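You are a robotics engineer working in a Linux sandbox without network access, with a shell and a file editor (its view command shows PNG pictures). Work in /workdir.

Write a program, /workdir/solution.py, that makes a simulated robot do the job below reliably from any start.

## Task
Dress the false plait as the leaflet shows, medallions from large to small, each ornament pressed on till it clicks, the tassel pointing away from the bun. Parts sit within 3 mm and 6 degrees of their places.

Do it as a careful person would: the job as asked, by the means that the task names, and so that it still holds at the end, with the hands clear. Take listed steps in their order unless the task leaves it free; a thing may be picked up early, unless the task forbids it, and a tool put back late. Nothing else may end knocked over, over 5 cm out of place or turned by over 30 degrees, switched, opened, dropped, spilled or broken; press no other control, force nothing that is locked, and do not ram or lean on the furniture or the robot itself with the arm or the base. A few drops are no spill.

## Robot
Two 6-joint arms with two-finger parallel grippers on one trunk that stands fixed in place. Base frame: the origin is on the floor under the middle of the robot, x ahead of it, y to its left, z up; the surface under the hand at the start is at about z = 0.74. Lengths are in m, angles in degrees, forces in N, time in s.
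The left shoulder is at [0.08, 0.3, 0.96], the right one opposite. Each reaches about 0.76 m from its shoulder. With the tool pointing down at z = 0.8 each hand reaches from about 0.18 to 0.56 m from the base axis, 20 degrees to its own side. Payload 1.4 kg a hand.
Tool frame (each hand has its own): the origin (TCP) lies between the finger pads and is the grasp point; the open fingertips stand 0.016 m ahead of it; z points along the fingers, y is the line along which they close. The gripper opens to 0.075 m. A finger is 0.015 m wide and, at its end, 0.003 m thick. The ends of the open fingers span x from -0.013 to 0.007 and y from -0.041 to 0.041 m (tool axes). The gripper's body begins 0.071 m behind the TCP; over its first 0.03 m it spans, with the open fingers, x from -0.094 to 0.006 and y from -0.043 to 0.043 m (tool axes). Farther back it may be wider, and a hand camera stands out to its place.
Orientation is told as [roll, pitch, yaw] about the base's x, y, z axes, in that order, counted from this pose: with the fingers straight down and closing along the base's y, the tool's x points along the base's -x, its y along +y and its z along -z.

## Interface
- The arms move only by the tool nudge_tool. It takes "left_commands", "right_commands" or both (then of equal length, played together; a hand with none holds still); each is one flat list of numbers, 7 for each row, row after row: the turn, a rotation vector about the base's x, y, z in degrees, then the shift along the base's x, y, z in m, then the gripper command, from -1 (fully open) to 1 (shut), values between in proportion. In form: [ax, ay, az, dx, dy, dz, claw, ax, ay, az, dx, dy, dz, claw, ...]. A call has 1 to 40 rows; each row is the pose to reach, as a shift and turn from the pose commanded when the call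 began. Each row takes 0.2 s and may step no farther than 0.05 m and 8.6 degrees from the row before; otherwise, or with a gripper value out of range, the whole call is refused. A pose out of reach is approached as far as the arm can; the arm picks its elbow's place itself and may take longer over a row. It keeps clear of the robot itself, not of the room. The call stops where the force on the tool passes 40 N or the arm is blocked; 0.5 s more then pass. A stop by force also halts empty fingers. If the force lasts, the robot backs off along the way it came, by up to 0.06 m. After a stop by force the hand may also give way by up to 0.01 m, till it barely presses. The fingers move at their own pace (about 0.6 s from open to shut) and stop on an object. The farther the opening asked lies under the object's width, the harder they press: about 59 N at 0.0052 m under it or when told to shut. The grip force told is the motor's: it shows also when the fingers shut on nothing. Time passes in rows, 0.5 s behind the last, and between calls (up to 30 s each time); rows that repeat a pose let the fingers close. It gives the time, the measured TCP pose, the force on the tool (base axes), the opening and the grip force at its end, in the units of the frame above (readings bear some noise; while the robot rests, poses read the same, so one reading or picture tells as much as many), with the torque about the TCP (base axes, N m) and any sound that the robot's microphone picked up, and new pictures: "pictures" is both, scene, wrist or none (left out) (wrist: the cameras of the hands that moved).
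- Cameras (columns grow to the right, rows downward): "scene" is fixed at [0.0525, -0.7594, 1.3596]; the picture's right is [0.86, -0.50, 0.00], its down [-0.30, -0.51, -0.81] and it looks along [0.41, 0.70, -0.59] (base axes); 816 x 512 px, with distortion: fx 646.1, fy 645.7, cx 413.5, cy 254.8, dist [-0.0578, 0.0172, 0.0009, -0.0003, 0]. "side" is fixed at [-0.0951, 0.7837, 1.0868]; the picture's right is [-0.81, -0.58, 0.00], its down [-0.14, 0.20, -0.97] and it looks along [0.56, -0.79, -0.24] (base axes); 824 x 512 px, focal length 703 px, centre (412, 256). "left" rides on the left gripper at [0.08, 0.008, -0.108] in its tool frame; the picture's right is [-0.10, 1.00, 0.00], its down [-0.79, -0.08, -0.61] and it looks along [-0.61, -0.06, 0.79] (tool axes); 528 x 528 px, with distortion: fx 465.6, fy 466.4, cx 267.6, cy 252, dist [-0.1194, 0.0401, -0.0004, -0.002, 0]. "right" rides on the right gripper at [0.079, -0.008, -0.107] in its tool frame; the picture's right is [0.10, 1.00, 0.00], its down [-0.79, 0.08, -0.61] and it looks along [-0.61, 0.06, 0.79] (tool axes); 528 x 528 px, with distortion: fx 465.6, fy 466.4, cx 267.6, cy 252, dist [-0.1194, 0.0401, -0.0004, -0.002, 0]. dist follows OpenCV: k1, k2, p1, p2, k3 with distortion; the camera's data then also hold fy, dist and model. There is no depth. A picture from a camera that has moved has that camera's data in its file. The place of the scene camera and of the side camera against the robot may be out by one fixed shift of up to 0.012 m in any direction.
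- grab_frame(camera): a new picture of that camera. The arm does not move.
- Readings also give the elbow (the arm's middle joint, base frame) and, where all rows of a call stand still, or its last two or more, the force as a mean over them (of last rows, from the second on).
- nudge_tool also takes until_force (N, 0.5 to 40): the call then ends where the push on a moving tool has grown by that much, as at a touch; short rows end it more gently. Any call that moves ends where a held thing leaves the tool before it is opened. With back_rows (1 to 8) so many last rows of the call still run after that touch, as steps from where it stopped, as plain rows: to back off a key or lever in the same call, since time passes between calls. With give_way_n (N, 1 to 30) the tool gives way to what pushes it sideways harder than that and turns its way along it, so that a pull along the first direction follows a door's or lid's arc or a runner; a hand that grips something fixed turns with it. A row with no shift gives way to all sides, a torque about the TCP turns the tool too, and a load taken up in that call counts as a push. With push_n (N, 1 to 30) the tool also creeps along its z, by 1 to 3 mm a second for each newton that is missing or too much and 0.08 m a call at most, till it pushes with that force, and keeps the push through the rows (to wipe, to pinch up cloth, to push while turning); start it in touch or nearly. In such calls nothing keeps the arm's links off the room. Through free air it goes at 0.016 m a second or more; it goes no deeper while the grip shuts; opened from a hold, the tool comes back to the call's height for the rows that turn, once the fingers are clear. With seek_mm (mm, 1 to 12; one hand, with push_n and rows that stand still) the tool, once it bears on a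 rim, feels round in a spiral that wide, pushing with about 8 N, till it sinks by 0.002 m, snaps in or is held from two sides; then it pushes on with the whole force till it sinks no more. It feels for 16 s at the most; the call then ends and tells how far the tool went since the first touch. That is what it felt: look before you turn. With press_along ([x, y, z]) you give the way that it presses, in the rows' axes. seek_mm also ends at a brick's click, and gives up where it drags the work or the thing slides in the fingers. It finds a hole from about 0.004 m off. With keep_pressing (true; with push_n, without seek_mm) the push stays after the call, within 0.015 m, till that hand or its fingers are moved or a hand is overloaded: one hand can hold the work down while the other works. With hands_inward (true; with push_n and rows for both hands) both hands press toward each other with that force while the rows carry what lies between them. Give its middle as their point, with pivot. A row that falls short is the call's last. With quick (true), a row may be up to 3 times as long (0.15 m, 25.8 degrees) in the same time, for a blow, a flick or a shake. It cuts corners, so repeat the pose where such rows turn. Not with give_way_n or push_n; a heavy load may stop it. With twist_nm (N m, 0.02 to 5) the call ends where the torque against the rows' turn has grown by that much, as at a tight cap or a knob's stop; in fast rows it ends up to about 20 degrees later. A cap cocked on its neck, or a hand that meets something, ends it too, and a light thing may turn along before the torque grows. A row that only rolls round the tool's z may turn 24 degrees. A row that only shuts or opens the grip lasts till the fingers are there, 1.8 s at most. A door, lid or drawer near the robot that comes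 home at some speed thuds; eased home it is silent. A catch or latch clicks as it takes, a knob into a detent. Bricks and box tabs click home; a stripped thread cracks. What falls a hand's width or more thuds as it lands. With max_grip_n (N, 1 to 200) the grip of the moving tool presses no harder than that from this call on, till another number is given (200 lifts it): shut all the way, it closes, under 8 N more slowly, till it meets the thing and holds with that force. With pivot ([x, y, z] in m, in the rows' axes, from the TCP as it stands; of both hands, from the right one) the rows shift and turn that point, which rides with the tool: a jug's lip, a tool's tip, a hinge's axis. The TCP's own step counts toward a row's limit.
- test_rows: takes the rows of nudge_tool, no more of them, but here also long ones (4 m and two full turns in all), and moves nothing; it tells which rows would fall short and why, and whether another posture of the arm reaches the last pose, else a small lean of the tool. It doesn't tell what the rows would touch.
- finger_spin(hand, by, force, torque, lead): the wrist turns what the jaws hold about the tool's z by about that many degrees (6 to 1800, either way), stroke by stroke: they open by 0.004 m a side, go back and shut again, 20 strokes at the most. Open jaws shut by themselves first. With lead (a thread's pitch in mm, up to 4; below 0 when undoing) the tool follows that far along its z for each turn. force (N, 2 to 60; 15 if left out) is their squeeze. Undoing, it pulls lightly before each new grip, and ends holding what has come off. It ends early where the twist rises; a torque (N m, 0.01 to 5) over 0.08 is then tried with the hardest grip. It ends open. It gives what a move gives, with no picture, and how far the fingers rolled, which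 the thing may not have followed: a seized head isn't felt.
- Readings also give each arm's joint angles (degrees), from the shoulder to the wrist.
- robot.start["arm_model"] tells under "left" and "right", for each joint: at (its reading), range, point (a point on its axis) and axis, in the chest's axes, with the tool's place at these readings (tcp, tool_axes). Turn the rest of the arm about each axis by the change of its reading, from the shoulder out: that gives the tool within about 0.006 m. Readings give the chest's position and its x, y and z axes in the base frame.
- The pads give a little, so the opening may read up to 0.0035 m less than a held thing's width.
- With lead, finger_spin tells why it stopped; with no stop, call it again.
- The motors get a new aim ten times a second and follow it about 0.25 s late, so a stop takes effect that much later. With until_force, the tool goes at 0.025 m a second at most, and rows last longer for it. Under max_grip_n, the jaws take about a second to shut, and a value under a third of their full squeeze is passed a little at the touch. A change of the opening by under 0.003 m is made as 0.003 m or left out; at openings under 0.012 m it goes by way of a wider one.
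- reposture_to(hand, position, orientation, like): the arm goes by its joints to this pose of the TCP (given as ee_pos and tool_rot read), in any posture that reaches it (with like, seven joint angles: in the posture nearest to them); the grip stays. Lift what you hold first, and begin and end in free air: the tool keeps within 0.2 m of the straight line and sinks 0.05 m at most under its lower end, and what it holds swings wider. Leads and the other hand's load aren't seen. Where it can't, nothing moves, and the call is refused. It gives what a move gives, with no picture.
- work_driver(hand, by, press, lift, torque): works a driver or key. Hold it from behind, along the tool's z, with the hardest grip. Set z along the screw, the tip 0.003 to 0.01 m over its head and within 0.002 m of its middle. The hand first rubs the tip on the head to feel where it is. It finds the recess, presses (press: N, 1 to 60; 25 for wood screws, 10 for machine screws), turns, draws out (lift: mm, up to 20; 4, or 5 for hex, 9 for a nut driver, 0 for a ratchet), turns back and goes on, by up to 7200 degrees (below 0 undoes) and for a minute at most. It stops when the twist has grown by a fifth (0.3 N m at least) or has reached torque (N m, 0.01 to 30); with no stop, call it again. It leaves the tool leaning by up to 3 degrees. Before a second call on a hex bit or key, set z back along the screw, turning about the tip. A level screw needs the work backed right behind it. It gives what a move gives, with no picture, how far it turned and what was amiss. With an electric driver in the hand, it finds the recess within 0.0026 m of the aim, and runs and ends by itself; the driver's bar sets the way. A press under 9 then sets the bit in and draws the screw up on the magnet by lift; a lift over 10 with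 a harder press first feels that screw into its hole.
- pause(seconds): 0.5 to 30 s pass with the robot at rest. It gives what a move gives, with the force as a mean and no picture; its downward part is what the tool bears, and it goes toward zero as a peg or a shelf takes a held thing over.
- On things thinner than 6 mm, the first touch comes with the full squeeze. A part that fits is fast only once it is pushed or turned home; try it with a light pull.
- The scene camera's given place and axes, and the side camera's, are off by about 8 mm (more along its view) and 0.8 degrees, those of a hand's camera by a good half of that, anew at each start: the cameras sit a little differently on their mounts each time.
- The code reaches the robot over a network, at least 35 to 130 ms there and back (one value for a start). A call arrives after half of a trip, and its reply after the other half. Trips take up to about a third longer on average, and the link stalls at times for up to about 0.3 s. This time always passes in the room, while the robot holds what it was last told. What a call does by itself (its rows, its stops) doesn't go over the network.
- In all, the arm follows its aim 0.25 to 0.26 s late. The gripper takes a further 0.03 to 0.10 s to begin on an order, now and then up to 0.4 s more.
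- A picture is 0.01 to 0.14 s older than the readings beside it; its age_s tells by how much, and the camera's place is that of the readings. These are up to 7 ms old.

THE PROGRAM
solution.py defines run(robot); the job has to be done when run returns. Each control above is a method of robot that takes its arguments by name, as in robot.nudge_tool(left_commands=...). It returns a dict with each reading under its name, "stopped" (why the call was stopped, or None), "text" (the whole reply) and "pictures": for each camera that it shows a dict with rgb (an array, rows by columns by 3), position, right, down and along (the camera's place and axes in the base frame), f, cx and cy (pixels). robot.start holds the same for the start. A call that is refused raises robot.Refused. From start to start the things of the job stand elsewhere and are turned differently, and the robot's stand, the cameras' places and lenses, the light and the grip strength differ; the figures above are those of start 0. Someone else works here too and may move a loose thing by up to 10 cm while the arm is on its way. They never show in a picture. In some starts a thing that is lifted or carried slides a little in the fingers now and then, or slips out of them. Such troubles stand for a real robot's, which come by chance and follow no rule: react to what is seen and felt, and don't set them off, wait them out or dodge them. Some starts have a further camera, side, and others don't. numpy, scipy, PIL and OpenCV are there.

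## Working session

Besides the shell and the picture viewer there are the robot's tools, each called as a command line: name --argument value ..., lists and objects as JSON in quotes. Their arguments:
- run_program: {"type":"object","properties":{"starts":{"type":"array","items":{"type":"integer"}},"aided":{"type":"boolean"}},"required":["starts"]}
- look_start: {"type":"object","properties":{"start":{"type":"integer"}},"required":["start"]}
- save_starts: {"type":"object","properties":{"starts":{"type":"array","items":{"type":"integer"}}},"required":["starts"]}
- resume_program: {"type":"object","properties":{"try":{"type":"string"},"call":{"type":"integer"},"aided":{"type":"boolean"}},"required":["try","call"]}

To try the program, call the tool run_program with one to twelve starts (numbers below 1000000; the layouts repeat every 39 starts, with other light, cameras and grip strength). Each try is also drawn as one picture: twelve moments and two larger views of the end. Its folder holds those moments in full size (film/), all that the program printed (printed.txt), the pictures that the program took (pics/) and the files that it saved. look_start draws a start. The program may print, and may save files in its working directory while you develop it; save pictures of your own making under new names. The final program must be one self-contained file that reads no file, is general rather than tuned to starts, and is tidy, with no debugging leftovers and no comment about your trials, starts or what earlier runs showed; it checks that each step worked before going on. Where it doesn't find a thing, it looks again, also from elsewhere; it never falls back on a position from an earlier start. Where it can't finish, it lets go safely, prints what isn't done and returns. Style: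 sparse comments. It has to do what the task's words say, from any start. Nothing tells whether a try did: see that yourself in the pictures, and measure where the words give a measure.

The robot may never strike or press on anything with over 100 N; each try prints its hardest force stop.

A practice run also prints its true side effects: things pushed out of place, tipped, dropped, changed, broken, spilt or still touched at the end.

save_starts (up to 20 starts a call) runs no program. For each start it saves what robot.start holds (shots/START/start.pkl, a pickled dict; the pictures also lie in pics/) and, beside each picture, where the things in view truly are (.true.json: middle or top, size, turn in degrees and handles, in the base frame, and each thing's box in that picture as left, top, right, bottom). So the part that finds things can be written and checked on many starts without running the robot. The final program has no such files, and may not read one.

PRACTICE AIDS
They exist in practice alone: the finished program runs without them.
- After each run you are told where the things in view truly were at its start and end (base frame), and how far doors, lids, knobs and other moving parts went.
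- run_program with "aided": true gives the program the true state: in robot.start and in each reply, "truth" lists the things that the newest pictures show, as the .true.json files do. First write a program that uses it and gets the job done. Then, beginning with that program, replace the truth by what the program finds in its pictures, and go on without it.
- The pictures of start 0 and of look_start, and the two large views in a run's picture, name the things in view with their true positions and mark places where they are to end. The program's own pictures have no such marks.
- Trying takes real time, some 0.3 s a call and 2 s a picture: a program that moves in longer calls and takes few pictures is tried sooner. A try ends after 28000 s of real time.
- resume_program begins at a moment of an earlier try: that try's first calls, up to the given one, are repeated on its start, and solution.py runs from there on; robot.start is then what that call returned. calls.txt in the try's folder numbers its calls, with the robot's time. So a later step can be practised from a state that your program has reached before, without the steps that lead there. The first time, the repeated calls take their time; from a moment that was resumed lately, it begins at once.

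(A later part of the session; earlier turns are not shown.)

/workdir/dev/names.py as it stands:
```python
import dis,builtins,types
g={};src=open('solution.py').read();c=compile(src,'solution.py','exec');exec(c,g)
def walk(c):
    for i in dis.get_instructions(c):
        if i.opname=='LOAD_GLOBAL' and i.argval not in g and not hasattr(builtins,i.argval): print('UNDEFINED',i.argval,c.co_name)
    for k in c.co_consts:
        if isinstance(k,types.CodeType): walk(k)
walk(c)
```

```bash
cd /workdir && cat dev/src/00* dev/src/10* dev/src/30*
```

```text
"""Dress the false plait: find each ornament, carry it to its stud and press it home."""
from collections import namedtuple
from contextlib import suppress
from itertools import combinations, product

import cv2
import numpy as np
from scipy.ndimage import gaussian_filter1d, maximum_filter
from scipy.spatial.transform import Rotation

UP = np.array([0.0, 0.0, 1.0])

# The kit in the leaflet's order. Studs are in the plait's frame, whose x runs
# from the bun to the tassel. A face repeats `folds` times in a full turn.
Part = namedtuple("Part", "name radius pearls hues folds stud pad")
PARTS = [
    Part("head jewel", 0.0250, 38, (-25, 22), 8, (-0.142, 0.0), "red"),
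    Part("moon", 0.0145, 22, (190, 270), 1, (-0.187, -0.026), "blue"),
    Part("sun", 0.0145, 22, (15, 50), 12, (-0.187, 0.026), "orange"),
    Part("first medallion", 0.0230, 35, (60, 170), 8, (-0.075, 0.0), "green"),
    Part("second medallion", 0.0205, 31, (-25, 24), 8, (-0.021, 0.0), "red"),
    Part("third medallion", 0.0180, 27, (60, 170), 8, (0.028, 0.0), "green"),
    Part("fourth medallion", 0.0155, 23, (-25, 21), 8, (0.072, 0.0), "red"),
    Part("fifth medallion", 0.0130, 20, (38, 170), 12, (0.111, 0.0), "green"),
    Part("tassel", 0.0130, 20, (-25, 33), 1, (0.148, 0.0), "yellow"),
]
MOON, TASSEL, PLAIT = PARTS[1], PARTS[-1], "plait"
PAD_CHROMA = {"red": (1, -1, 0), "green": (-1, 1, 0), "blue": (-1, 0, 1),
              "orange": (1, 0, -1), "yellow": (0.5, 0.5, -1)}
PAD_RADIUS, PIN_RADIUS, PIN_HEIGHT = 0.0095, 0.0027, 0.0065
PEARL_RADIUS, PEARL_INSET = 0.0016, 0.00255
STRANDS = np.radians([-22, 0, 22])
FACE_HEIGHT = 0.011
FELT_HALF = np.array([0.216, 0.0585])
TABLE_Z, TRAY_Z, FELT_Z, PAD_Z = 0.740, 0.745, 0.754, 0.7728


class Setback(Exception):
    """A step did not work."""


def unit(v):
    return v / np.linalg.norm(v, axis=-1, keepdims=True)


def turn(vector):
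    return cv2.Rodrigues(np.array(vector, float))[0]


def turn_vector(matrix):
    return Rotation.from_matrix(matrix).as_rotvec()


def circle(angles):
    return np.stack([np.cos(angles), np.sin(angles), np.zeros_like(angles)], -1)


def spokes(count):
    return circle(np.arange(count) * 2 * np.pi / count)


def wrap(angle, period=2 * np.pi):
    return (angle + period / 2) % period - period / 2


class Pose:
    """A rigid placing; `a @ b` chains two and `a(points)` maps points."""

    def __init__(self, p=(0, 0, 0), R=np.eye(3)):
        self.p, self.R = np.array(p, float), np.array(R, float)

    def __call__(self, points):
        return np.asarray(points) @ self.R.T + self.p

    def __matmul__(self, other):
        return Pose(self(other.p), self.R @ other.R)

    def __sub__(self, other):
        return np.r_[self.p - other.p, turn_vector(self.R @ other.R.T)]

    def inverse(self):
        return Pose(-self.p @ self.R, self.R.T)

    def moved(self, shift=(0, 0, 0), spin=(0, 0, 0)):
        return Pose(self.p + shift, turn(spin) @ self.R)

    @property
    def yaw(self):
        return np.arctan2(self.R[1, 0] - self.R[0, 1], self.R[0, 0] + self.R[1, 1])

    @property
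    def tilt(self):
        return np.arccos(np.clip(self.R[2, 2], -1, 1))


def level(p, yaw=0.0):
    return Pose(p, turn(UP * yaw))


def seat(part):
    """Where a part's face belongs, in the plait's frame."""
    return Pose([*part.stud, FACE_HEIGHT])


# ---------------------------------------------------------------- kinematics

JOINT_POINTS = np.array([[0.06, 0, 0.9191], [0.08, 0, 0.96], [0.08, 0, 1.224],
                         [0.325, 0, 1.284], [0.3645, 0, 1.21], [0.325, 0, 1.1747]])
JOINT_AXES = np.array([[0, 0, 1.0], [0, 1, 0], [0, 1, 0], [0, 1, 0], [1, 0, 0], [0, 0, 1]])
JOINT_LIMITS = np.radians([[-140, -88, -88, -178, -88, -118], [140, 118, 85, -2, 88, 118]])
FOREARM = 0.06 + 0.245j
TOOL_DOWN = np.diag([-1.0, 1.0, -1.0])
TOOL_AT_ZERO = Pose([0.281, 0, 1.0437], TOOL_DOWN)
SHOULDER_Y = {"left": 0.3, "right": -0.3}
FULL_GAP = 0.075
FINGERTIP = np.array([0.0068, 0.00166, 0.0148])
PINCH = np.array([0.0005, 0.0, 0.0115])
FINGER_HULLS = [
    np.array([[0.0068, 0.0004, 0.0148], [0.0068, 0.003, 0.0148], [-0.002, 0, 0.016],
              [-0.012, 0, 0.006], [0.0045, 0, -0.001], [0.0045, 0.0065, -0.004],
              [-0.018, 0, -0.004], [-0.018, 0.006, -0.004]]),
    np.array([[0.0045, 0, -0.001], [0.0045, 0.0065, -0.004], [-0.018, 0, -0.004],
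              [0, 0.003, -0.062], [0, 0.029, -0.062], [0, 0.027, -0.047],
              [-0.065, 0.003, -0.064], [-0.065, 0.029, -0.07]]),
]


def forward(side, q):
    """The tool's pose, and each joint's point and axis."""
    chain, points, axes = Pose([0, SHOULDER_Y[side], 0]), [], []
    for point, axis, angle in zip(JOINT_POINTS, JOINT_AXES, q):
        points.append(chain(point))
        axes.append(chain.R @ axis)
        R = turn(axis * angle)
        chain = chain @ Pose(point - R @ point, R)
    return chain @ TOOL_AT_ZERO, np.array(points), np.array(axes)


def jacobian(at, points, axes):
    return np.vstack([np.cross(axes, at - points).T, axes.T])


def inverse(side, goal):
    """The joint angles that put the tool at goal; the elbow is straight where it is too far."""
    hand = goal @ TOOL_AT_ZERO.inverse()
    x, y, z = hand([0.325, 0, 1.21]) - [0.06, SHOULDER_Y[side], 0.96]
    swing = np.arctan2(y, x)
    R = turn(-swing * UP) @ hand.R
    pitch = np.arctan2(R[0, 2], R[2, 2])
    reach = complex(z, np.hypot(x, y) - 0.02) + 0.074 * np.exp(1j * pitch)
    upper, lower = 0.264, abs(FOREARM)
    bend = np.arccos(np.clip((abs(reach) ** 2 - upper ** 2 - lower ** 2) / (2 * upper * lower), -1, 1))
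    shoulder, elbow = np.angle(reach / (upper + lower * np.exp(1j * bend))), bend - np.angle(FOREARM)
    return np.array([swing, shoulder, elbow, pitch - shoulder - elbow,
                     np.arcsin(-R[1, 2]), np.arctan2(R[1, 0], R[1, 1])])


def hand_axes(yaw, lean, roll=0.0):
    """Tool axes with the fingers leaning outward by `lean` toward `yaw`."""
    return turn(UP * yaw) @ turn([0, -lean, 0]) @ turn([roll, 0, 0]) @ TOOL_DOWN


def hand_angles(axes):
    return Rotation.from_matrix(axes @ TOOL_DOWN).as_euler("ZYX") * [1, -1, 1]


def finger_hulls(gap):
    return [(hull + [0, gap / 2, 0]) * [1, sign, 1] for hull in FINGER_HULLS for sign in (-1, 1)]



# ---------------------------------------------------------------------- arms

JOINT_SIGNS = {"left": [-1, 1, 1, 1, 1, 1], "right": [1, 1, 1, 1, -1, -1]}
JOINT_STIFFNESS = np.array([80.0, 80, 80, 10, 10, 10])


class Arm:
    """One arm, driven by its joints so that their friction and reading errors can be made up for."""

    def __init__(self, robot, side, offsets):
        self.robot, self.side, self.offsets = robot, side, offsets
        self.opening = FULL_GAP
        self.sounds = ""
        self.read(robot.start)
        self.aim = self.q
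        self.first_picture = self.picture()
        self.given_mount = forward(side, self.q)[0].inverse() @ camera_pose(self.first_picture)
        self.mount = self.given_mount

    def read(self, reply):
        angles = reply[f"{self.side}_tool_rot"]
        axes = Rotation.from_euler("xyz", angles, degrees=True).as_matrix() @ TOOL_DOWN
        self.q = inverse(self.side, Pose(reply[f"{self.side}_ee_pos"], axes))
        self.gap = reply[f"{self.side}_finger_gap"]
        self.sounds += str(reply.get("heard") or "")

    @property
    def tool(self):
        return forward(self.side, self.q + self.offsets)[0]

    def jacobian(self, at):
        return jacobian(at, *forward(self.side, self.q + self.offsets)[1:])

    def joints(self, goal):
        return inverse(self.side, goal) - self.offsets

    def slack(self, q, way):
        """How far each joint trails its command when it moves this way; more so under load."""
        _, points, _ = forward(self.side, q)
        shoulder, elbow = np.linalg.norm((points[5] - points[1:3])[:, :2], axis=1)
        forth = [0.58, 0.55 + 2.3 * shoulder, 0.28 + 2 * elbow, 1.3, 1.08, 1.03]
        back = [0.56, 1.05 + 1.35 * shoulder, 1.07, 1.3, 1.1, 1.03]
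        return way * np.radians(np.where(way > 0, forth, back))

    def picture(self):
        return self.robot.grab_frame(camera=self.side)["pictures"][self.side]

    def look(self):
        picture = self.picture()
        self.q = inverse(self.side, camera_pose(picture) @ self.given_mount.inverse())
        view = View(picture, self.tool @ self.mount)
        for hull in finger_hulls(self.gap):
            view.hide(self.tool(hull))
        return view

    def calibrate(self):
        """Find how the camera sits on its mount, with the fingers against changing backgrounds."""
        picture = dict(self.first_picture)
        for lean in (0.9, 0.6, 1.1):
            self.go(Pose([0.4, 1.2 * SHOULDER_Y[self.side], 1.0], hand_axes(0, lean)))
            picture["rgb"] = np.maximum(picture["rgb"], self.picture()["rgb"])
            shift = find_fingertips(View(picture, self.given_mount))
            if shift is not None:
                self.mount = self.given_mount.moved(shift)
                return

    def send(self, aims, **options):
        """Command these joint angles, one set a row; gives the reason if the arm was stopped."""
        for first in range(0, len(aims), 40):
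            origin, rows = forward(self.side, self.aim)[0], []
            for aim in aims[first:first + 40]:
                step = forward(self.side, aim)[0] - origin
                rows += [*np.degrees(step[3:]), *step[:3], 1 - 2 * self.opening / FULL_GAP]
            reply = self.robot.nudge_tool(**{f"{self.side}_commands": list(map(float, rows))}, **options)
            self.read(reply)
            if "out of reach" in reply["text"] and not reply["stopped"]:
                self.command_present_pose(reply)
                return "a pose was out of reach"
            self.aim = self.q if reply["stopped"] else aim
            if reply["stopped"]:
                return reply["stopped"]
        return None

    def command_present_pose(self, reply):
        self.aim = self.q
        position, orientation, like = (list(map(float, reply[f"{self.side}_{name}"]))
                                       for name in ("ee_pos", "tool_rot", "joint angles"))
        with suppress(self.robot.Refused):
            self.read(self.robot.reposture_to(hand=self.side, position=position, orientation=orientation, like=like))

    def move(self, aims):
        stopped = self.send(aims)
        if stopped:
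            raise Setback(stopped)

    def follow(self, path):
        """Lead each joint along the path by its slack."""
        way, aims = np.zeros(6), [self.q]
        for before, after in zip([self.q] + path, path):
            way = np.clip(way + (after - before) / np.radians(0.15), -1, 1)
            aims.append(after + self.slack(after, way))
        self.move(aims + [aims[-1]] * 2 + [path[-1]])

    def go(self, *goals, step=0.025):
        path, here = [], self.tool
        for goal in goals:
            first, last = (np.r_[pose.p, hand_angles(pose.R)] for pose in (here, goal))
            count = max(np.linalg.norm(goal.p - here.p) / step, np.linalg.norm((last - first)[3:]) / 0.075)
            for spot in np.linspace(first, last, int(count) + 2)[1:]:
                path.append(self.joints(Pose(spot[:3], hand_axes(*spot[3:]))))
            here = goal
        self.follow(path)

    def settle(self, goal, point, tries):
        """Tap the shoulder and the wrist, which stick least, till a point of the tool is at its goal."""
        boost = np.zeros(6)
        for _ in range(tries):
            miss = np.r_[goal(point) - self.tool(point), (goal - self.tool)[5]]
            miss *= np.abs(miss) > [0, 0, 0.0012, 0.015]
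            if np.linalg.norm(miss) < 0.0009:
                return
            miss[2] = max(miss[2], -0.003)
            change = np.zeros(6)
            change[[1, 3, 4, 5]] = np.linalg.solve(self.jacobian(self.tool(point))[[0, 1, 2, 5]][:, [1, 3, 4, 5]], miss)
            way, before = np.sign(change) * (np.abs(change) > 0.002), self.q
            self.move([before + 1.4 * self.slack(before, way) + 2.2 * change.clip(-0.016, 0.016) + way * boost, before])
            boost += 0.005 * (way != 0) * ((self.q - before) * way < 0.3 * np.abs(change)) * (boost < 0.012)

    def press(self, goal, point, most):
        """Go down to goal and push straight down on a point of the tool till something snaps."""
        lead = self.slack(self.q, np.clip(np.linalg.solve(self.jacobian(goal.p), -np.eye(6)[2]), -1, 1))
        home = self.joints(goal) + lead
        per_newton = -self.jacobian(goal(point))[2] / JOINT_STIFFNESS
        self.sounds = ""
        for forces in np.split(np.arange(most + 1), range(10, most, 3)):
            if self.send(list(home + forces[:, None] * per_newton)) or self.snapped:
                break
        self.relax()

    def seek(self, force):
        """Feel round for the stud under a held part, then push."""
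        self.send([self.aim] * 3, push_n=force, seek_mm=5, press_along=[0, 0, -1])
        self.relax()

    @property
    def snapped(self):
        return "snap" in self.sounds or "click" in self.sounds

    def relax(self):
        for rows in (6, 2):
            self.send(list(np.linspace(self.aim, self.q, rows + 1)[1:]))

    def grip(self, opening):
        self.opening = min(opening, FULL_GAP)
        self.send([self.aim] * 3)
```

```bash
cd /workdir && cat dev/src/40* dev/src/50*
```

```text
# ----------------------------------------------------------------------- map

class Map:
    """A Kalman filter over the errors of the joint readings and each thing's x, y, z and yaw."""

    def __init__(self):
        self.slots = {thing: 12 + 4 * index + np.arange(4) for index, thing in enumerate([PLAIT] + PARTS)}
        self.slots.update(left=np.arange(6), right=6 + np.arange(6))
        self.state = np.zeros(12 + 4 * (1 + len(PARTS)))
        self.offsets = {"left": self.state[:6], "right": self.state[6:12]}
        self.covariance = np.eye(len(self.state)) * np.radians(1.8) ** 2
        self.tilts, self.last_joints = {}, {}

    def __contains__(self, thing):
        return thing in self.tilts

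    def __getitem__(self, thing):
        *p, yaw = self.state[self.slots[thing]]
        return level(p, yaw).moved(spin=self.tilts[thing])

    def loosen(self, thing, spread):
        slots = self.slots[thing]
        self.covariance[slots, slots] += np.square(spread)

    def put(self, thing, pose, z=None, tilt=(0, 0, 0)):
        """Start afresh on a thing; z is its height if that is known."""
        slots = self.slots[thing]
        self.state[slots] = *pose.p[:2], z or pose.p[2], pose.yaw
        self.covariance[slots] = self.covariance[:, slots] = 0
        self.loosen(thing, [0.05, 0.05, 0.001 if z else 0.05, 0.3])
        self.tilts[thing] = tilt

    def usual_height(self, thing, pose):
        if thing is PLAIT:
            return PAD_Z
        on_board = (np.abs(self[PLAIT].inverse()(pose.p)[:2]) < FELT_HALF + 0.005).all()
        return FACE_HEIGHT + (FELT_Z if on_board else TRAY_Z)

    def see(self, arm, thing, sighting):
        pose = sighting.pose
        if thing is not PLAIT:
            change = self[thing if thing in self else PLAIT].yaw - pose.yaw
            pose = pose @ level([0, 0, 0], change - wrap(change, 2 * np.pi / thing.folds))
        travel = np.abs(arm.q - self.last_joints.get(arm.side, arm.q))
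        self.last_joints[arm.side] = arm.q
        self.loosen(arm.side, 0.001 + 0.006 * travel + 0.004 * travel.max())

        camera = arm.tool @ arm.mount
        ray = camera.R @ [0, -0.25, 1] if thing is PLAIT else pose.p - camera.p
        ray *= (pose.p[2] - camera.p[2]) / ray[2]
        doubt = ray @ ray * (0.3 if thing is PLAIT else 1)
        noise = np.diag([0.0001 + 0.008 * ray @ ray] * 3 + [0.003 + 0.3 * doubt] * 3) ** 2
        noise[:3, :3] += np.outer(unit(ray), unit(ray)) * (0.1 * doubt) ** 2
        lever = np.eye(6)
        lever[:3, 3:] = np.cross(pose.p - camera.p - ray, np.eye(3))
        noise = sighting.covariance + lever @ noise @ lever.T
        H = np.zeros((6, len(self.state)))
        H[:, self.slots[arm.side]] = arm.jacobian(pose.p)
        H[[0, 1, 2, 5], self.slots[thing]] = -1
        usual = self.usual_height(thing, pose)
        for afresh, z in ((thing not in self, usual), (True, usual), (True, None)):
            if afresh:
                self.put(thing, pose, z)
            self.tilts[thing] = (0, 0, 0)
            miss, weight = self[thing] - pose, np.linalg.inv(H @ self.covariance @ H.T + noise)
            if miss @ weight @ miss < 35:
                gain = self.covariance @ H.T @ weight
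                self.state += gain @ miss
                self.covariance -= gain @ H @ self.covariance
                self.covariance = (self.covariance + self.covariance.T) / 2
                return
        if thing is PLAIT:
            raise Setback("the plait does not seem to lie flat")
        self.put(thing, pose, None, (pose - level(pose.p, pose.yaw))[3:])


# ------------------------------------------------------------------ planning

Move = namedtuple("Move", "arm grasp rest")
GRASP_YAWS, GRASP_LEANS = np.radians(np.arange(0, 360, 15)), np.radians([4, 12, 20, 27, 34, 41])
TIP_ROOM = 0.002
TRAVEL_Z = 0.825
HAND_POINTS = np.array([(x, side * y, z) for side in (-1, 0, 1) for x, y, z in (
    (0.0, 0.04, 0.015), (-0.065, 0.05, -0.064), (-0.094, 0.045, -0.071), (-0.094, 0.05, -0.11),
    (0.006, 0.06, -0.065), (0.055, 0.033, -0.12), (0.105, 0.033, -0.09), (0.11, 0.033, -0.125))])


def grasp_pose(yaw, lean):
    """The tool in a part's frame, its fingertips just above the part's foot."""
    axes = hand_axes(yaw, lean)
    lowest = (FINGER_HULLS[0] @ axes[2]).min()
    return Pose([*-(axes @ PINCH)[:2], TIP_ROOM - FACE_HEIGHT - lowest], axes)


GRASPS = [grasp_pose(yaw, lean) for yaw in GRASP_YAWS for lean in GRASP_LEANS]


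def bulk(part):
    """Upright cylinders that hold a part, as x, y, top and radius in its frame."""
    discs = [(0, 0, 0.003, part.radius)]
    if part is TASSEL:
        discs += [(*way[:2] * far, top, size) for way in circle(STRANDS)
                  for far, top, size in ((0.018, 0, 0.003), (0.03, 0.003, 0.005), (0.046, 0.009, 0.009))]
    return np.array(discs)


class Planner:
    """Rates hand poses for reach and room, and picks arms, grasps, resting places and routes."""

    def __init__(self, arms, places):
        self.arms, self.map = arms, places
        self.leaflet = (0.375, 0.0, np.inf)

    def note_leaflet(self):
        """The leaflet leans back from just behind the plait's board."""
        x, y, _ = self.map[PLAIT].p
        self.leaflet = (x + 0.075, y, 0.25)

    def leaflet_room(self, points):
        foot, middle, half_width = self.leaflet
        x, y, z = np.transpose(points)
        return np.max([0.88 * (foot - x) + 0.47 * (z - TABLE_Z), np.abs(y - middle) - half_width, z - 1.02], 0)

    def strain(self, arm, goal, push=0.0):
        """How awkward a pose is for the arm; infinite where it can't be had."""
        q = inverse(arm.side, goal)
        tool, points, axes = forward(arm.side, q)
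        told = q - arm.offsets
        bend = min(q[2], told[2]) + np.angle(FOREARM)
        if bend < 0.3 or (told < JOINT_LIMITS[0] + 0.1).any() or (told > JOINT_LIMITS[1] - 0.1).any():
            return np.inf
        told -= push * jacobian(tool.p, points, axes)[2] / JOINT_STIFFNESS
        x, y, z = forward(arm.side, told)[0](arm.given_mount.p)
        trunk = min(max(x - 0.19, z - 0.86), np.hypot(x - 0.06, abs(y) - 0.3) - 0.1, np.hypot(x, y) - 0.15)
        hand = tool(HAND_POINTS)
        room = min(trunk, self.leaflet_room(hand).min(), self.leaflet_room(points[3:]).min() - 0.045)
        if room < 0 or hand[hand[:, 2].argsort()[3], 2] < TABLE_Z + 0.015:
            return np.inf
        return ((max(0.03 - room, 0) / 0.02) ** 2 + (max(0.9 - bend, 0) / 0.35) ** 2
                + (q[4] / 0.6) ** 2 + (q[5] / 1.7) ** 4)

    def obstacles(self, part):
        """Upright cylinders for the hair and the other parts, as x, y, top and radius."""
        x = np.arange(-0.115, 0.15, 0.008)
        hair = np.vstack([np.c_[x, 0 * x, 0 * x - 0.003, hair_half_width(x + 0.007)], [-0.162, 0, -0.003, 0.056]])
        things = [(self.map[PLAIT], hair)]
        things += [(self.map[other], bulk(other)) for other in PARTS if other in self.map and other is not part]
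        return np.vstack([np.c_[pose(discs[:, :3]), discs[:, 3]] for pose, discs in things])

    def costs(self, part, pose, spare, push=0.0):
        """For each arm and grasp, the cost of holding the part at pose and opening by `spare` a side."""
        discs = np.vstack([self.obstacles(part), np.c_[pose(bulk(part)[1:, :3]), bulk(part)[1:, 3]]])
        fingers = np.vstack([hull for gap in (0, spare) for hull in finger_hulls(2 * (part.radius + gap))[:2]])
        costs = np.full((len(self.arms), len(GRASPS)), np.inf)
        for index, grasp in enumerate(GRASPS):
            goal = pose @ grasp
            points = goal(np.vstack([fingers, HAND_POINTS[HAND_POINTS[:, 2] < 0]]))[:, None]
            apart = np.linalg.norm(points[..., :2] - discs[:, :2], axis=-1) - discs[:, 3]
            room = np.maximum(apart, 3 * (points[..., 2] - discs[:, 2])).min()
            lean = np.arccos(-goal.R[2, 2])
            cost = (max(0.008 - room, 0) / 0.004) ** 3 + ((lean - 0.3) / 0.25) ** 2
            costs[:, index] = [cost + self.strain(arm, goal, push) for arm in self.arms]
        return costs

    def rests(self, part):
        """Places on the felt, on the robot's side of the braid, where a round part can lie."""
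        plait = self.map[PLAIT]
        near = -np.sign(plait.R[0, 1])
        spots = [(x, near * (hair_half_width(x) + part.radius + 0.007)) for x in np.arange(-0.06, 0.15, 0.03)]
        spots = [(x, near * max(abs(y), 0.044)) for x, y in spots if abs(y) < 0.053] + [(0.19, 0)]
        return [plait @ Pose([x, y, FELT_Z - PAD_Z + FACE_HEIGHT]) for x, y in spots if part is not TASSEL]

    def plan(self, part, failed):
        """The next carry of a part: to its stud, or first to a rest from which it can get there."""
        pick = self.costs(part, self.map[part], 0.009)
        for grasp in failed:
            pick += [3 * (np.linalg.norm(grasp - other) < 0.4) for other in GRASPS]
        mount = self.costs(part, self.map[PLAIT] @ seat(part), 0.003, push=25)
        options = [(pick + mount, None)]
        for rest in self.rests(part) if options[0][0].min() > 4 else []:
            there = self.costs(part, rest, 0.009)
            for steps in range(0, len(GRASP_YAWS), 2):
                turned = np.roll(there, -steps * len(GRASP_LEANS), 1)
                options.append((pick + turned + (turned + mount).min() + 4,
                                rest @ level([0, 0, 0], GRASP_YAWS[steps])))
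        costs, rest = min(options, key=lambda option: option[0].min())
        if np.isinf(costs.min()):
            raise Setback(f"no hand can bring the {part.name} to its stud")
        arm, grasp = np.unravel_index(costs.argmin(), costs.shape)
        return Move(self.arms[arm], GRASPS[grasp], rest)

    def vantage(self, spot, distance, arms=None):
        """The arm and tool pose that best show a spot from this distance, or None."""
        options = []
        for arm, yaw, lean in product(arms or self.arms, np.arange(-1.2, 1.21, 0.2), np.arange(-0.3, 0.61, 0.15)):
            axes = hand_axes(yaw, lean)
            goal = Pose(spot - axes @ arm.mount([0, -0.17 * distance, distance]), axes)
            options.append((self.strain(arm, goal) + (lean / 0.3) ** 2 + yaw ** 2, arm, goal))
        cost, arm, goal = min(options, key=lambda option: option[0])
        return (arm, goal) if np.isfinite(cost) else None

    def route(self, here, goal):
        """Poses that lead to goal above the work and round the leaflet."""
        first, last = (pose.moved(UP * max(TRAVEL_Z - pose.p[2], 0)) for pose in (here, goal))
        if np.linalg.norm((goal - here) * [1, 1, 0, 0.05, 0.05, 0.05]) < 0.02:
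            return [goal]
        wanted = min(0.03, *(self.leaflet_room(pose(HAND_POINTS)).min() - 0.002 for pose in (first, last)))
        for limit in np.arange(max(first.p[0], last.p[0]), 0.2, -0.02):
            way = [first, *(pose.moved([min(limit - pose.p[0], 0), 0, 0]) for pose in (first, last)), last]
            swept = [np.linspace(a(HAND_POINTS), b(HAND_POINTS), 20) for a, b in zip(way, way[1:])]
            if self.leaflet_room(np.reshape(swept, (-1, 3))).min() > wanted:
                return way + [goal]
        return [first, last, goal]
```

```bash
cd /workdir && cat dev/src/60*; cat dev/build.sh; cat dev/exp/trace.py
```

```text
# ------------------------------------------------------------------- the job

class Job:
    def __init__(self, robot):
        self.robot, self.map = robot, Map()
        self.arms = [Arm(robot, side, self.map.offsets[side]) for side in SHOULDER_Y]
        self.planner = Planner(self.arms, self.map)
        self.dressed, self.lost = [], set(PARTS + [PLAIT])
        self.busy = set(self.arms)
        self.hold = None

    def travel(self, arm, goal):
        for other in self.busy - {arm}:
            self.park(other)
        self.busy.add(arm)
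        arm.go(*self.planner.route(arm.tool, goal))

    def park(self, arm):
        home = Pose([0.3, 1.25 * SHOULDER_Y[arm.side], 0.95], hand_axes(0, 0.1))
        arm.go(*self.planner.route(arm.tool, home))
        self.busy.discard(arm)

    # Looking

    def see_plait(self, arm, view, dressed):
        sighting = find_plait(view, self.map[PLAIT] if PLAIT in self.map else None, dressed)
        if sighting:
            self.note(arm, view, {PLAIT: sighting})
        return sighting is not None

    def note(self, arm, view, sightings):
        to_camera = view.camera.inverse()
        for thing, sighting in sightings.items():
            self.map.see(arm, thing, sighting._replace(pose=view.camera @ to_camera @ sighting.pose))
            view.camera = arm.tool @ arm.mount
            self.lost.discard(thing)

    def views(self, spots, distance):
        for spot in spots:
            vantage = self.planner.vantage(np.array(spot), distance)
            if vantage:
                self.travel(*vantage)
                yield vantage[0], vantage[0].look(), spot

    def search_plait(self):
        spots = [(x, y, PAD_Z) for y in (0.05, -0.1, 0.2, -0.25) for x in (0.4, 0.5)]
        known = PLAIT in self.map
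        for arm, view, _ in self.views([self.map[PLAIT].p] + spots if known else spots, 0.38):
            if self.see_plait(arm, view, self.dressed):
                if not known:
                    self.planner.note_leaflet()
                return
        raise Setback("the plait was not found")

    def survey(self):
        """Let both hands see the plait, so that they agree on where things are."""
        self.search_plait()
        for arm in self.arms:
            spot = self.map[PLAIT].p + [0, 0.3 * SHOULDER_Y[arm.side], 0]
            vantage = self.planner.vantage(spot, 0.26, [arm])
            if vantage:
                self.travel(*vantage)
                self.see_plait(arm, arm.look(), self.dressed)

    def search(self, part):
        x, y, _ = self.map[PLAIT].p
        z = TRAY_Z + FACE_HEIGHT
        spots = [(x + ahead, y + side * 0.36, z) for ahead in (0.06, 0.16, -0.03) for side in (-1, 1)]
        spots += [(x + ahead, y + aside, z) for aside in (-0.5, -0.2, 0, 0.2, 0.5) for ahead in (-0.03, 0.09)]
        if part in self.map:
            last = self.map[part].p
            spots = sorted(spots + [(*last[:2], z)], key=lambda spot: np.linalg.norm(spot - last))
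        for distance in (0.3, 0.24):
            for arm, view, spot in self.views(spots, distance):
                wanted = [other for other in PARTS if other in self.lost]
                self.note(arm, view, find_parts(view, level(spot), 0.16, wanted))
                if part not in self.lost:
                    return
        raise Setback(f"the {part.name} was not found")

    def see_lying(self, arm, view, part):
        expected = self.map[part]
        sighting = find_parts(view, expected, 0.05, [part]).get(part) or match_face(view, expected, part, 0.008)
        if sighting:
            self.note(arm, view, {part: sighting})
        return sighting is not None

    def see_held(self, arm, view, part):
        """Measure how the part sits in the fingers, then hide it from the view."""
        sighting = match_face(view, arm.tool @ self.hold, part, 0.008) if self.grips(arm, part) else None
        if sighting is None:
            raise Setback(f"the {part.name} does not sit in the fingers")
        self.hold = arm.tool.inverse() @ sighting.pose
        for x, y, top, radius in bulk(part):
            rim = spokes(24) * (radius + 0.001)
            view.hide(sighting.pose(np.vstack([rim + [x, y, top], rim + [x, y, -FACE_HEIGHT]])))

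    # Handling

    @staticmethod
    def grips(arm, part):
        return -0.004 < arm.gap - 2 * part.radius < 0.001

    def pick(self, arm, part, grasp):
        arm.opening = 2 * part.radius + 0.016
        planned = self.map[part]
        self.travel(arm, (planned @ grasp).moved(0.07 * UP))
        for height in (0.03, 0.014):
            if not self.see_lying(arm, arm.look(), part):
                self.lost.add(part)
                raise Setback(f"the {part.name} is not where it was")
            if np.linalg.norm((self.map[part] - planned) * [1, 1, 0.5, 0.1, 0.1, 0.06]) > 0.025:
                raise Setback(f"the {part.name} has moved")
            goal = self.map[part] @ grasp
            arm.go(goal.moved(height * UP), step=0.012)
        arm.settle(goal.moved(UP * (arm.tool - goal)[2]), PINCH, 2)
        arm.go(goal.moved(0.002 * UP), step=0.005)
        arm.settle(goal, PINCH, 6)
        self.hold = arm.tool.inverse() @ self.map[part]
        self.hold.p[1] = 0
        arm.grip(0)
        if not self.grips(arm, part):
            raise Setback(f"the fingers did not close on the {part.name}")

    def bring(self, arm, part, place):
        """Hold the part just over a place in the plait's frame; gives the tool's pose down there."""
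        def goal():
            return self.map[PLAIT] @ place @ self.hold.inverse()

        back = unit(goal().R[:, 0] * [1, 1, 0])
        self.travel(arm, goal().moved(0.05 * UP + 0.025 * back))
        for _ in range(4):
            view = arm.look()
            self.see_held(arm, view, part)
            if not self.see_plait(arm, view, self.dressed):
                raise Setback("the plait is not where it was")
            hover = goal().moved(0.03 * UP + 0.005 * back)
            if np.linalg.norm((hover - arm.tool) * [1, 1, 1, 0.15, 0.15, 0.15]) < 0.012:
                break
            arm.go(hover, step=0.012)
        arm.go(goal().moved(0.01 * UP), step=0.006)
        arm.settle(goal().moved(0.0065 * UP), self.hold(-FACE_HEIGHT * UP), 8)
        return goal()

    def release(self, arm, part):
        arm.grip(2 * part.radius + 0.007)
        self.hold = None
        arm.go(arm.tool.moved(0.015 * UP), arm.tool.moved(0.05 * UP), step=0.008)

    def lay(self, arm, part, rest):
        goal = self.bring(arm, part, self.map[PLAIT].inverse() @ rest)
        arm.go(goal.moved(-0.002 * UP), step=0.004)
        self.map.put(part, arm.tool @ self.hold)
        self.release(arm, part)

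    def mount(self, arm, part):
        for _ in range(3):
            goal = self.bring(arm, part, seat(part))
            arm.settle(goal.moved(0.001 * UP), self.hold(-FACE_HEIGHT * UP), 5)
            arm.press(goal, self.hold(-FACE_HEIGHT * UP), 27)
            if not arm.snapped:
                arm.seek(24)
            self.map.loosen(PLAIT, [0.002, 0.002, 0, 0.01])
            if arm.snapped:
                break
        self.map.put(part, arm.tool @ self.hold)
        self.release(arm, part)
        view = arm.look()
        seen = self.see_plait(arm, view, self.dressed + [part]), self.see_lying(arm, view, part)
        print("seen", seen, ((self.map[PLAIT] @ seat(part)).inverse() @ self.map[part] - Pose()) * [1e3, 1e3, 1e3, 57, 57, 57])
        if not arm.snapped:
            raise Setback(f"the {part.name} did not click")
        self.dressed.append(part)

    def dress(self, part):
        failed = []
        for _ in range(6):
            arm = None
            try:
                if part in self.lost:
                    self.search(part)
                arm, grasp, rest = self.planner.plan(part, failed)
                self.pick(arm, part, grasp)
                if rest is None:
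                    return self.mount(arm, part)
                self.lay(arm, part, rest)
            except Setback as setback:
                print("Setback", setback)
                if self.hold:
                    arm.look()
                    if self.grips(arm, part):
                        self.travel(arm, self.map[part] @ self.hold.inverse())
                    else:
                        self.map.put(part, arm.tool @ self.hold)
                        self.lost.add(part)
                    self.release(arm, part)
        raise Setback(f"the {part.name} would not go on")


def run(robot):
    job = Job(robot)
    for arm in job.arms:
        arm.calibrate()
    job.survey()
    for part in PARTS:
        job.dress(part)
    for arm in list(job.busy):
        job.park(arm)
#!/bin/bash
# build.sh -> final solution;  build.sh log [exp..] -> solution + logger + trace + experiments
cd /workdir
if [ -z "$1" ]; then cat dev/src/*.py > solution.py
else shift; cat dev/src/*.py $(for e in "$@"; do echo dev/exp/$e.py; done) dev/exp/logger.py dev/exp/trace.py > solution.py; fi
python3 dev/names.py; wc -l solution.py

# ---- dev tracing
import time as _time, sys as _sys
_S = np.array([1e3] * 3 + [57.3] * 3); _T = {}; _G = {}
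def _nm(t): return t if isinstance(t, str) else t.name.split()[0]
def _truth():
    r = _G['job'].robot.last
    if 'truth' in r: _T.update(truth_parts(r['truth']))
    return _T
def _wrap(owner, name, after=None, before=None):
    f = owner[name] if isinstance(owner, dict) else getattr(owner, name)
    def g(*a, **k):
        c = before(*a, **k) if before else None
        r = f(*a, **k)
        if after: after(r, c, *a, **k)
        return r
    if isinstance(owner, dict): owner[name] = g
    else: setattr(owner, name, g)
_wrap(Job, '__init__', before=lambda s, r: _G.update(job=s, n=0))
def _pic(r, c, arm): _G['n'] += 1
_wrap(Arm, 'picture', _pic)
def _look(v, c, arm):
    j = _G['job']; _truth()
    j.robot.note('look', n=_G['n'] - 1, by=_sys._getframe(2).f_code.co_name, side=arm.side, tool=vars(arm.tool), mount=vars(arm.mount), gap=arm.gap, hold=j.hold and dict(vars(j.hold)), dressed=len(j.dressed), q=arm.q, offsets=arm.offsets.copy(),
                 map={_nm(t): vars(j.map[t]) for t in j.map.tilts})
    print(f'#{_G["n"] - 1}', end='')
_wrap(Arm, 'look', _look)
def _see(r, c, m, arm, t, s):
    print(f'  see {_nm(t)} {s.support:.2f} jump', c[0], 'res', ((m[t](_f := s.pose.inverse()(c[1].p) if t is PLAIT else np.zeros(3)) - (arm.tool @ c[1].inverse() @ s.pose)(_f)) * 1e3).round(1), 'off', np.degrees(arm.offsets).round(1), 'TILTED' if np.any(m.tilts[t]) else '')
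_wrap(Map, 'see', _see, lambda m, arm, t, s: (((s.pose - m[t]) * _S).round(1) if t in m else 'new', arm.tool))
def _plan(r, c, pl, part, *a):
    print(f'plan {_nm(part)} call {sum(e[0] != "note" for e in _G["job"].robot.log) - 1}', r.arm.side, np.degrees(hand_angles((pl.map[part] @ r.grasp).R)).round(), r.rest and r.rest.p)
_wrap(Planner, 'plan', _plan)
def _held(r, c, j, arm, view, part): print('  held change', (((arm.tool @ j.hold) - (arm.tool @ c)) * _S).round(1), 'pinch in part', (j.hold.inverse()(PINCH) * 1e3).round(1), 'gap %.1f' % (arm.gap * 1e3 - 2e3 * part.radius))
_wrap(Job, 'see_held', _held, lambda j, *a: j.hold)
_miss = lambda arm, goal, point, *a: ((arm.tool(point) - goal(point)) * 1e3).round(1)
_wrap(Arm, 'settle', lambda r, c, *a: print('  settle', c[0], '->', _miss(*a), len(a[0].robot.log) - c[1]), lambda *a: (_miss(*a), len(a[0].robot.log)))
_wrap(Arm, 'press', lambda r, c, *a: print('  press', _miss(*a), a[0].sounds, len(a[0].robot.log) - c), lambda *a: len(a[0].robot.log))
_wrap(Arm, 'seek', lambda r, c, arm, *a: print('Seek', _nm(PARTS[len(_G['job'].dressed)]), arm.sounds))
def _send(r, c, arm, *a, **k):
    for l in arm.robot.last['text'].split('\n'):
        if 'out of reach' in l or l.startswith('stopped') or l.startswith('heard') and l != 'heard: snap': print('  !', l[:200])
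_wrap(Arm, 'send', _send)
def _done(r, c, j, part):
    T = _truth()
    if part in T and 'plait' in T: print('true', _nm(part), (((T['plait'] @ seat(part)).inverse() @ T[part] - Pose()) * _S).round(1), T[part].raw['tilt'])
_wrap(Job, 'dress', _done)
def _seated(j, arm, part):
    if arm.snapped and 'truth' in j.robot.start: arm.look()
_wrap(Job, 'release', before=_seated)
```

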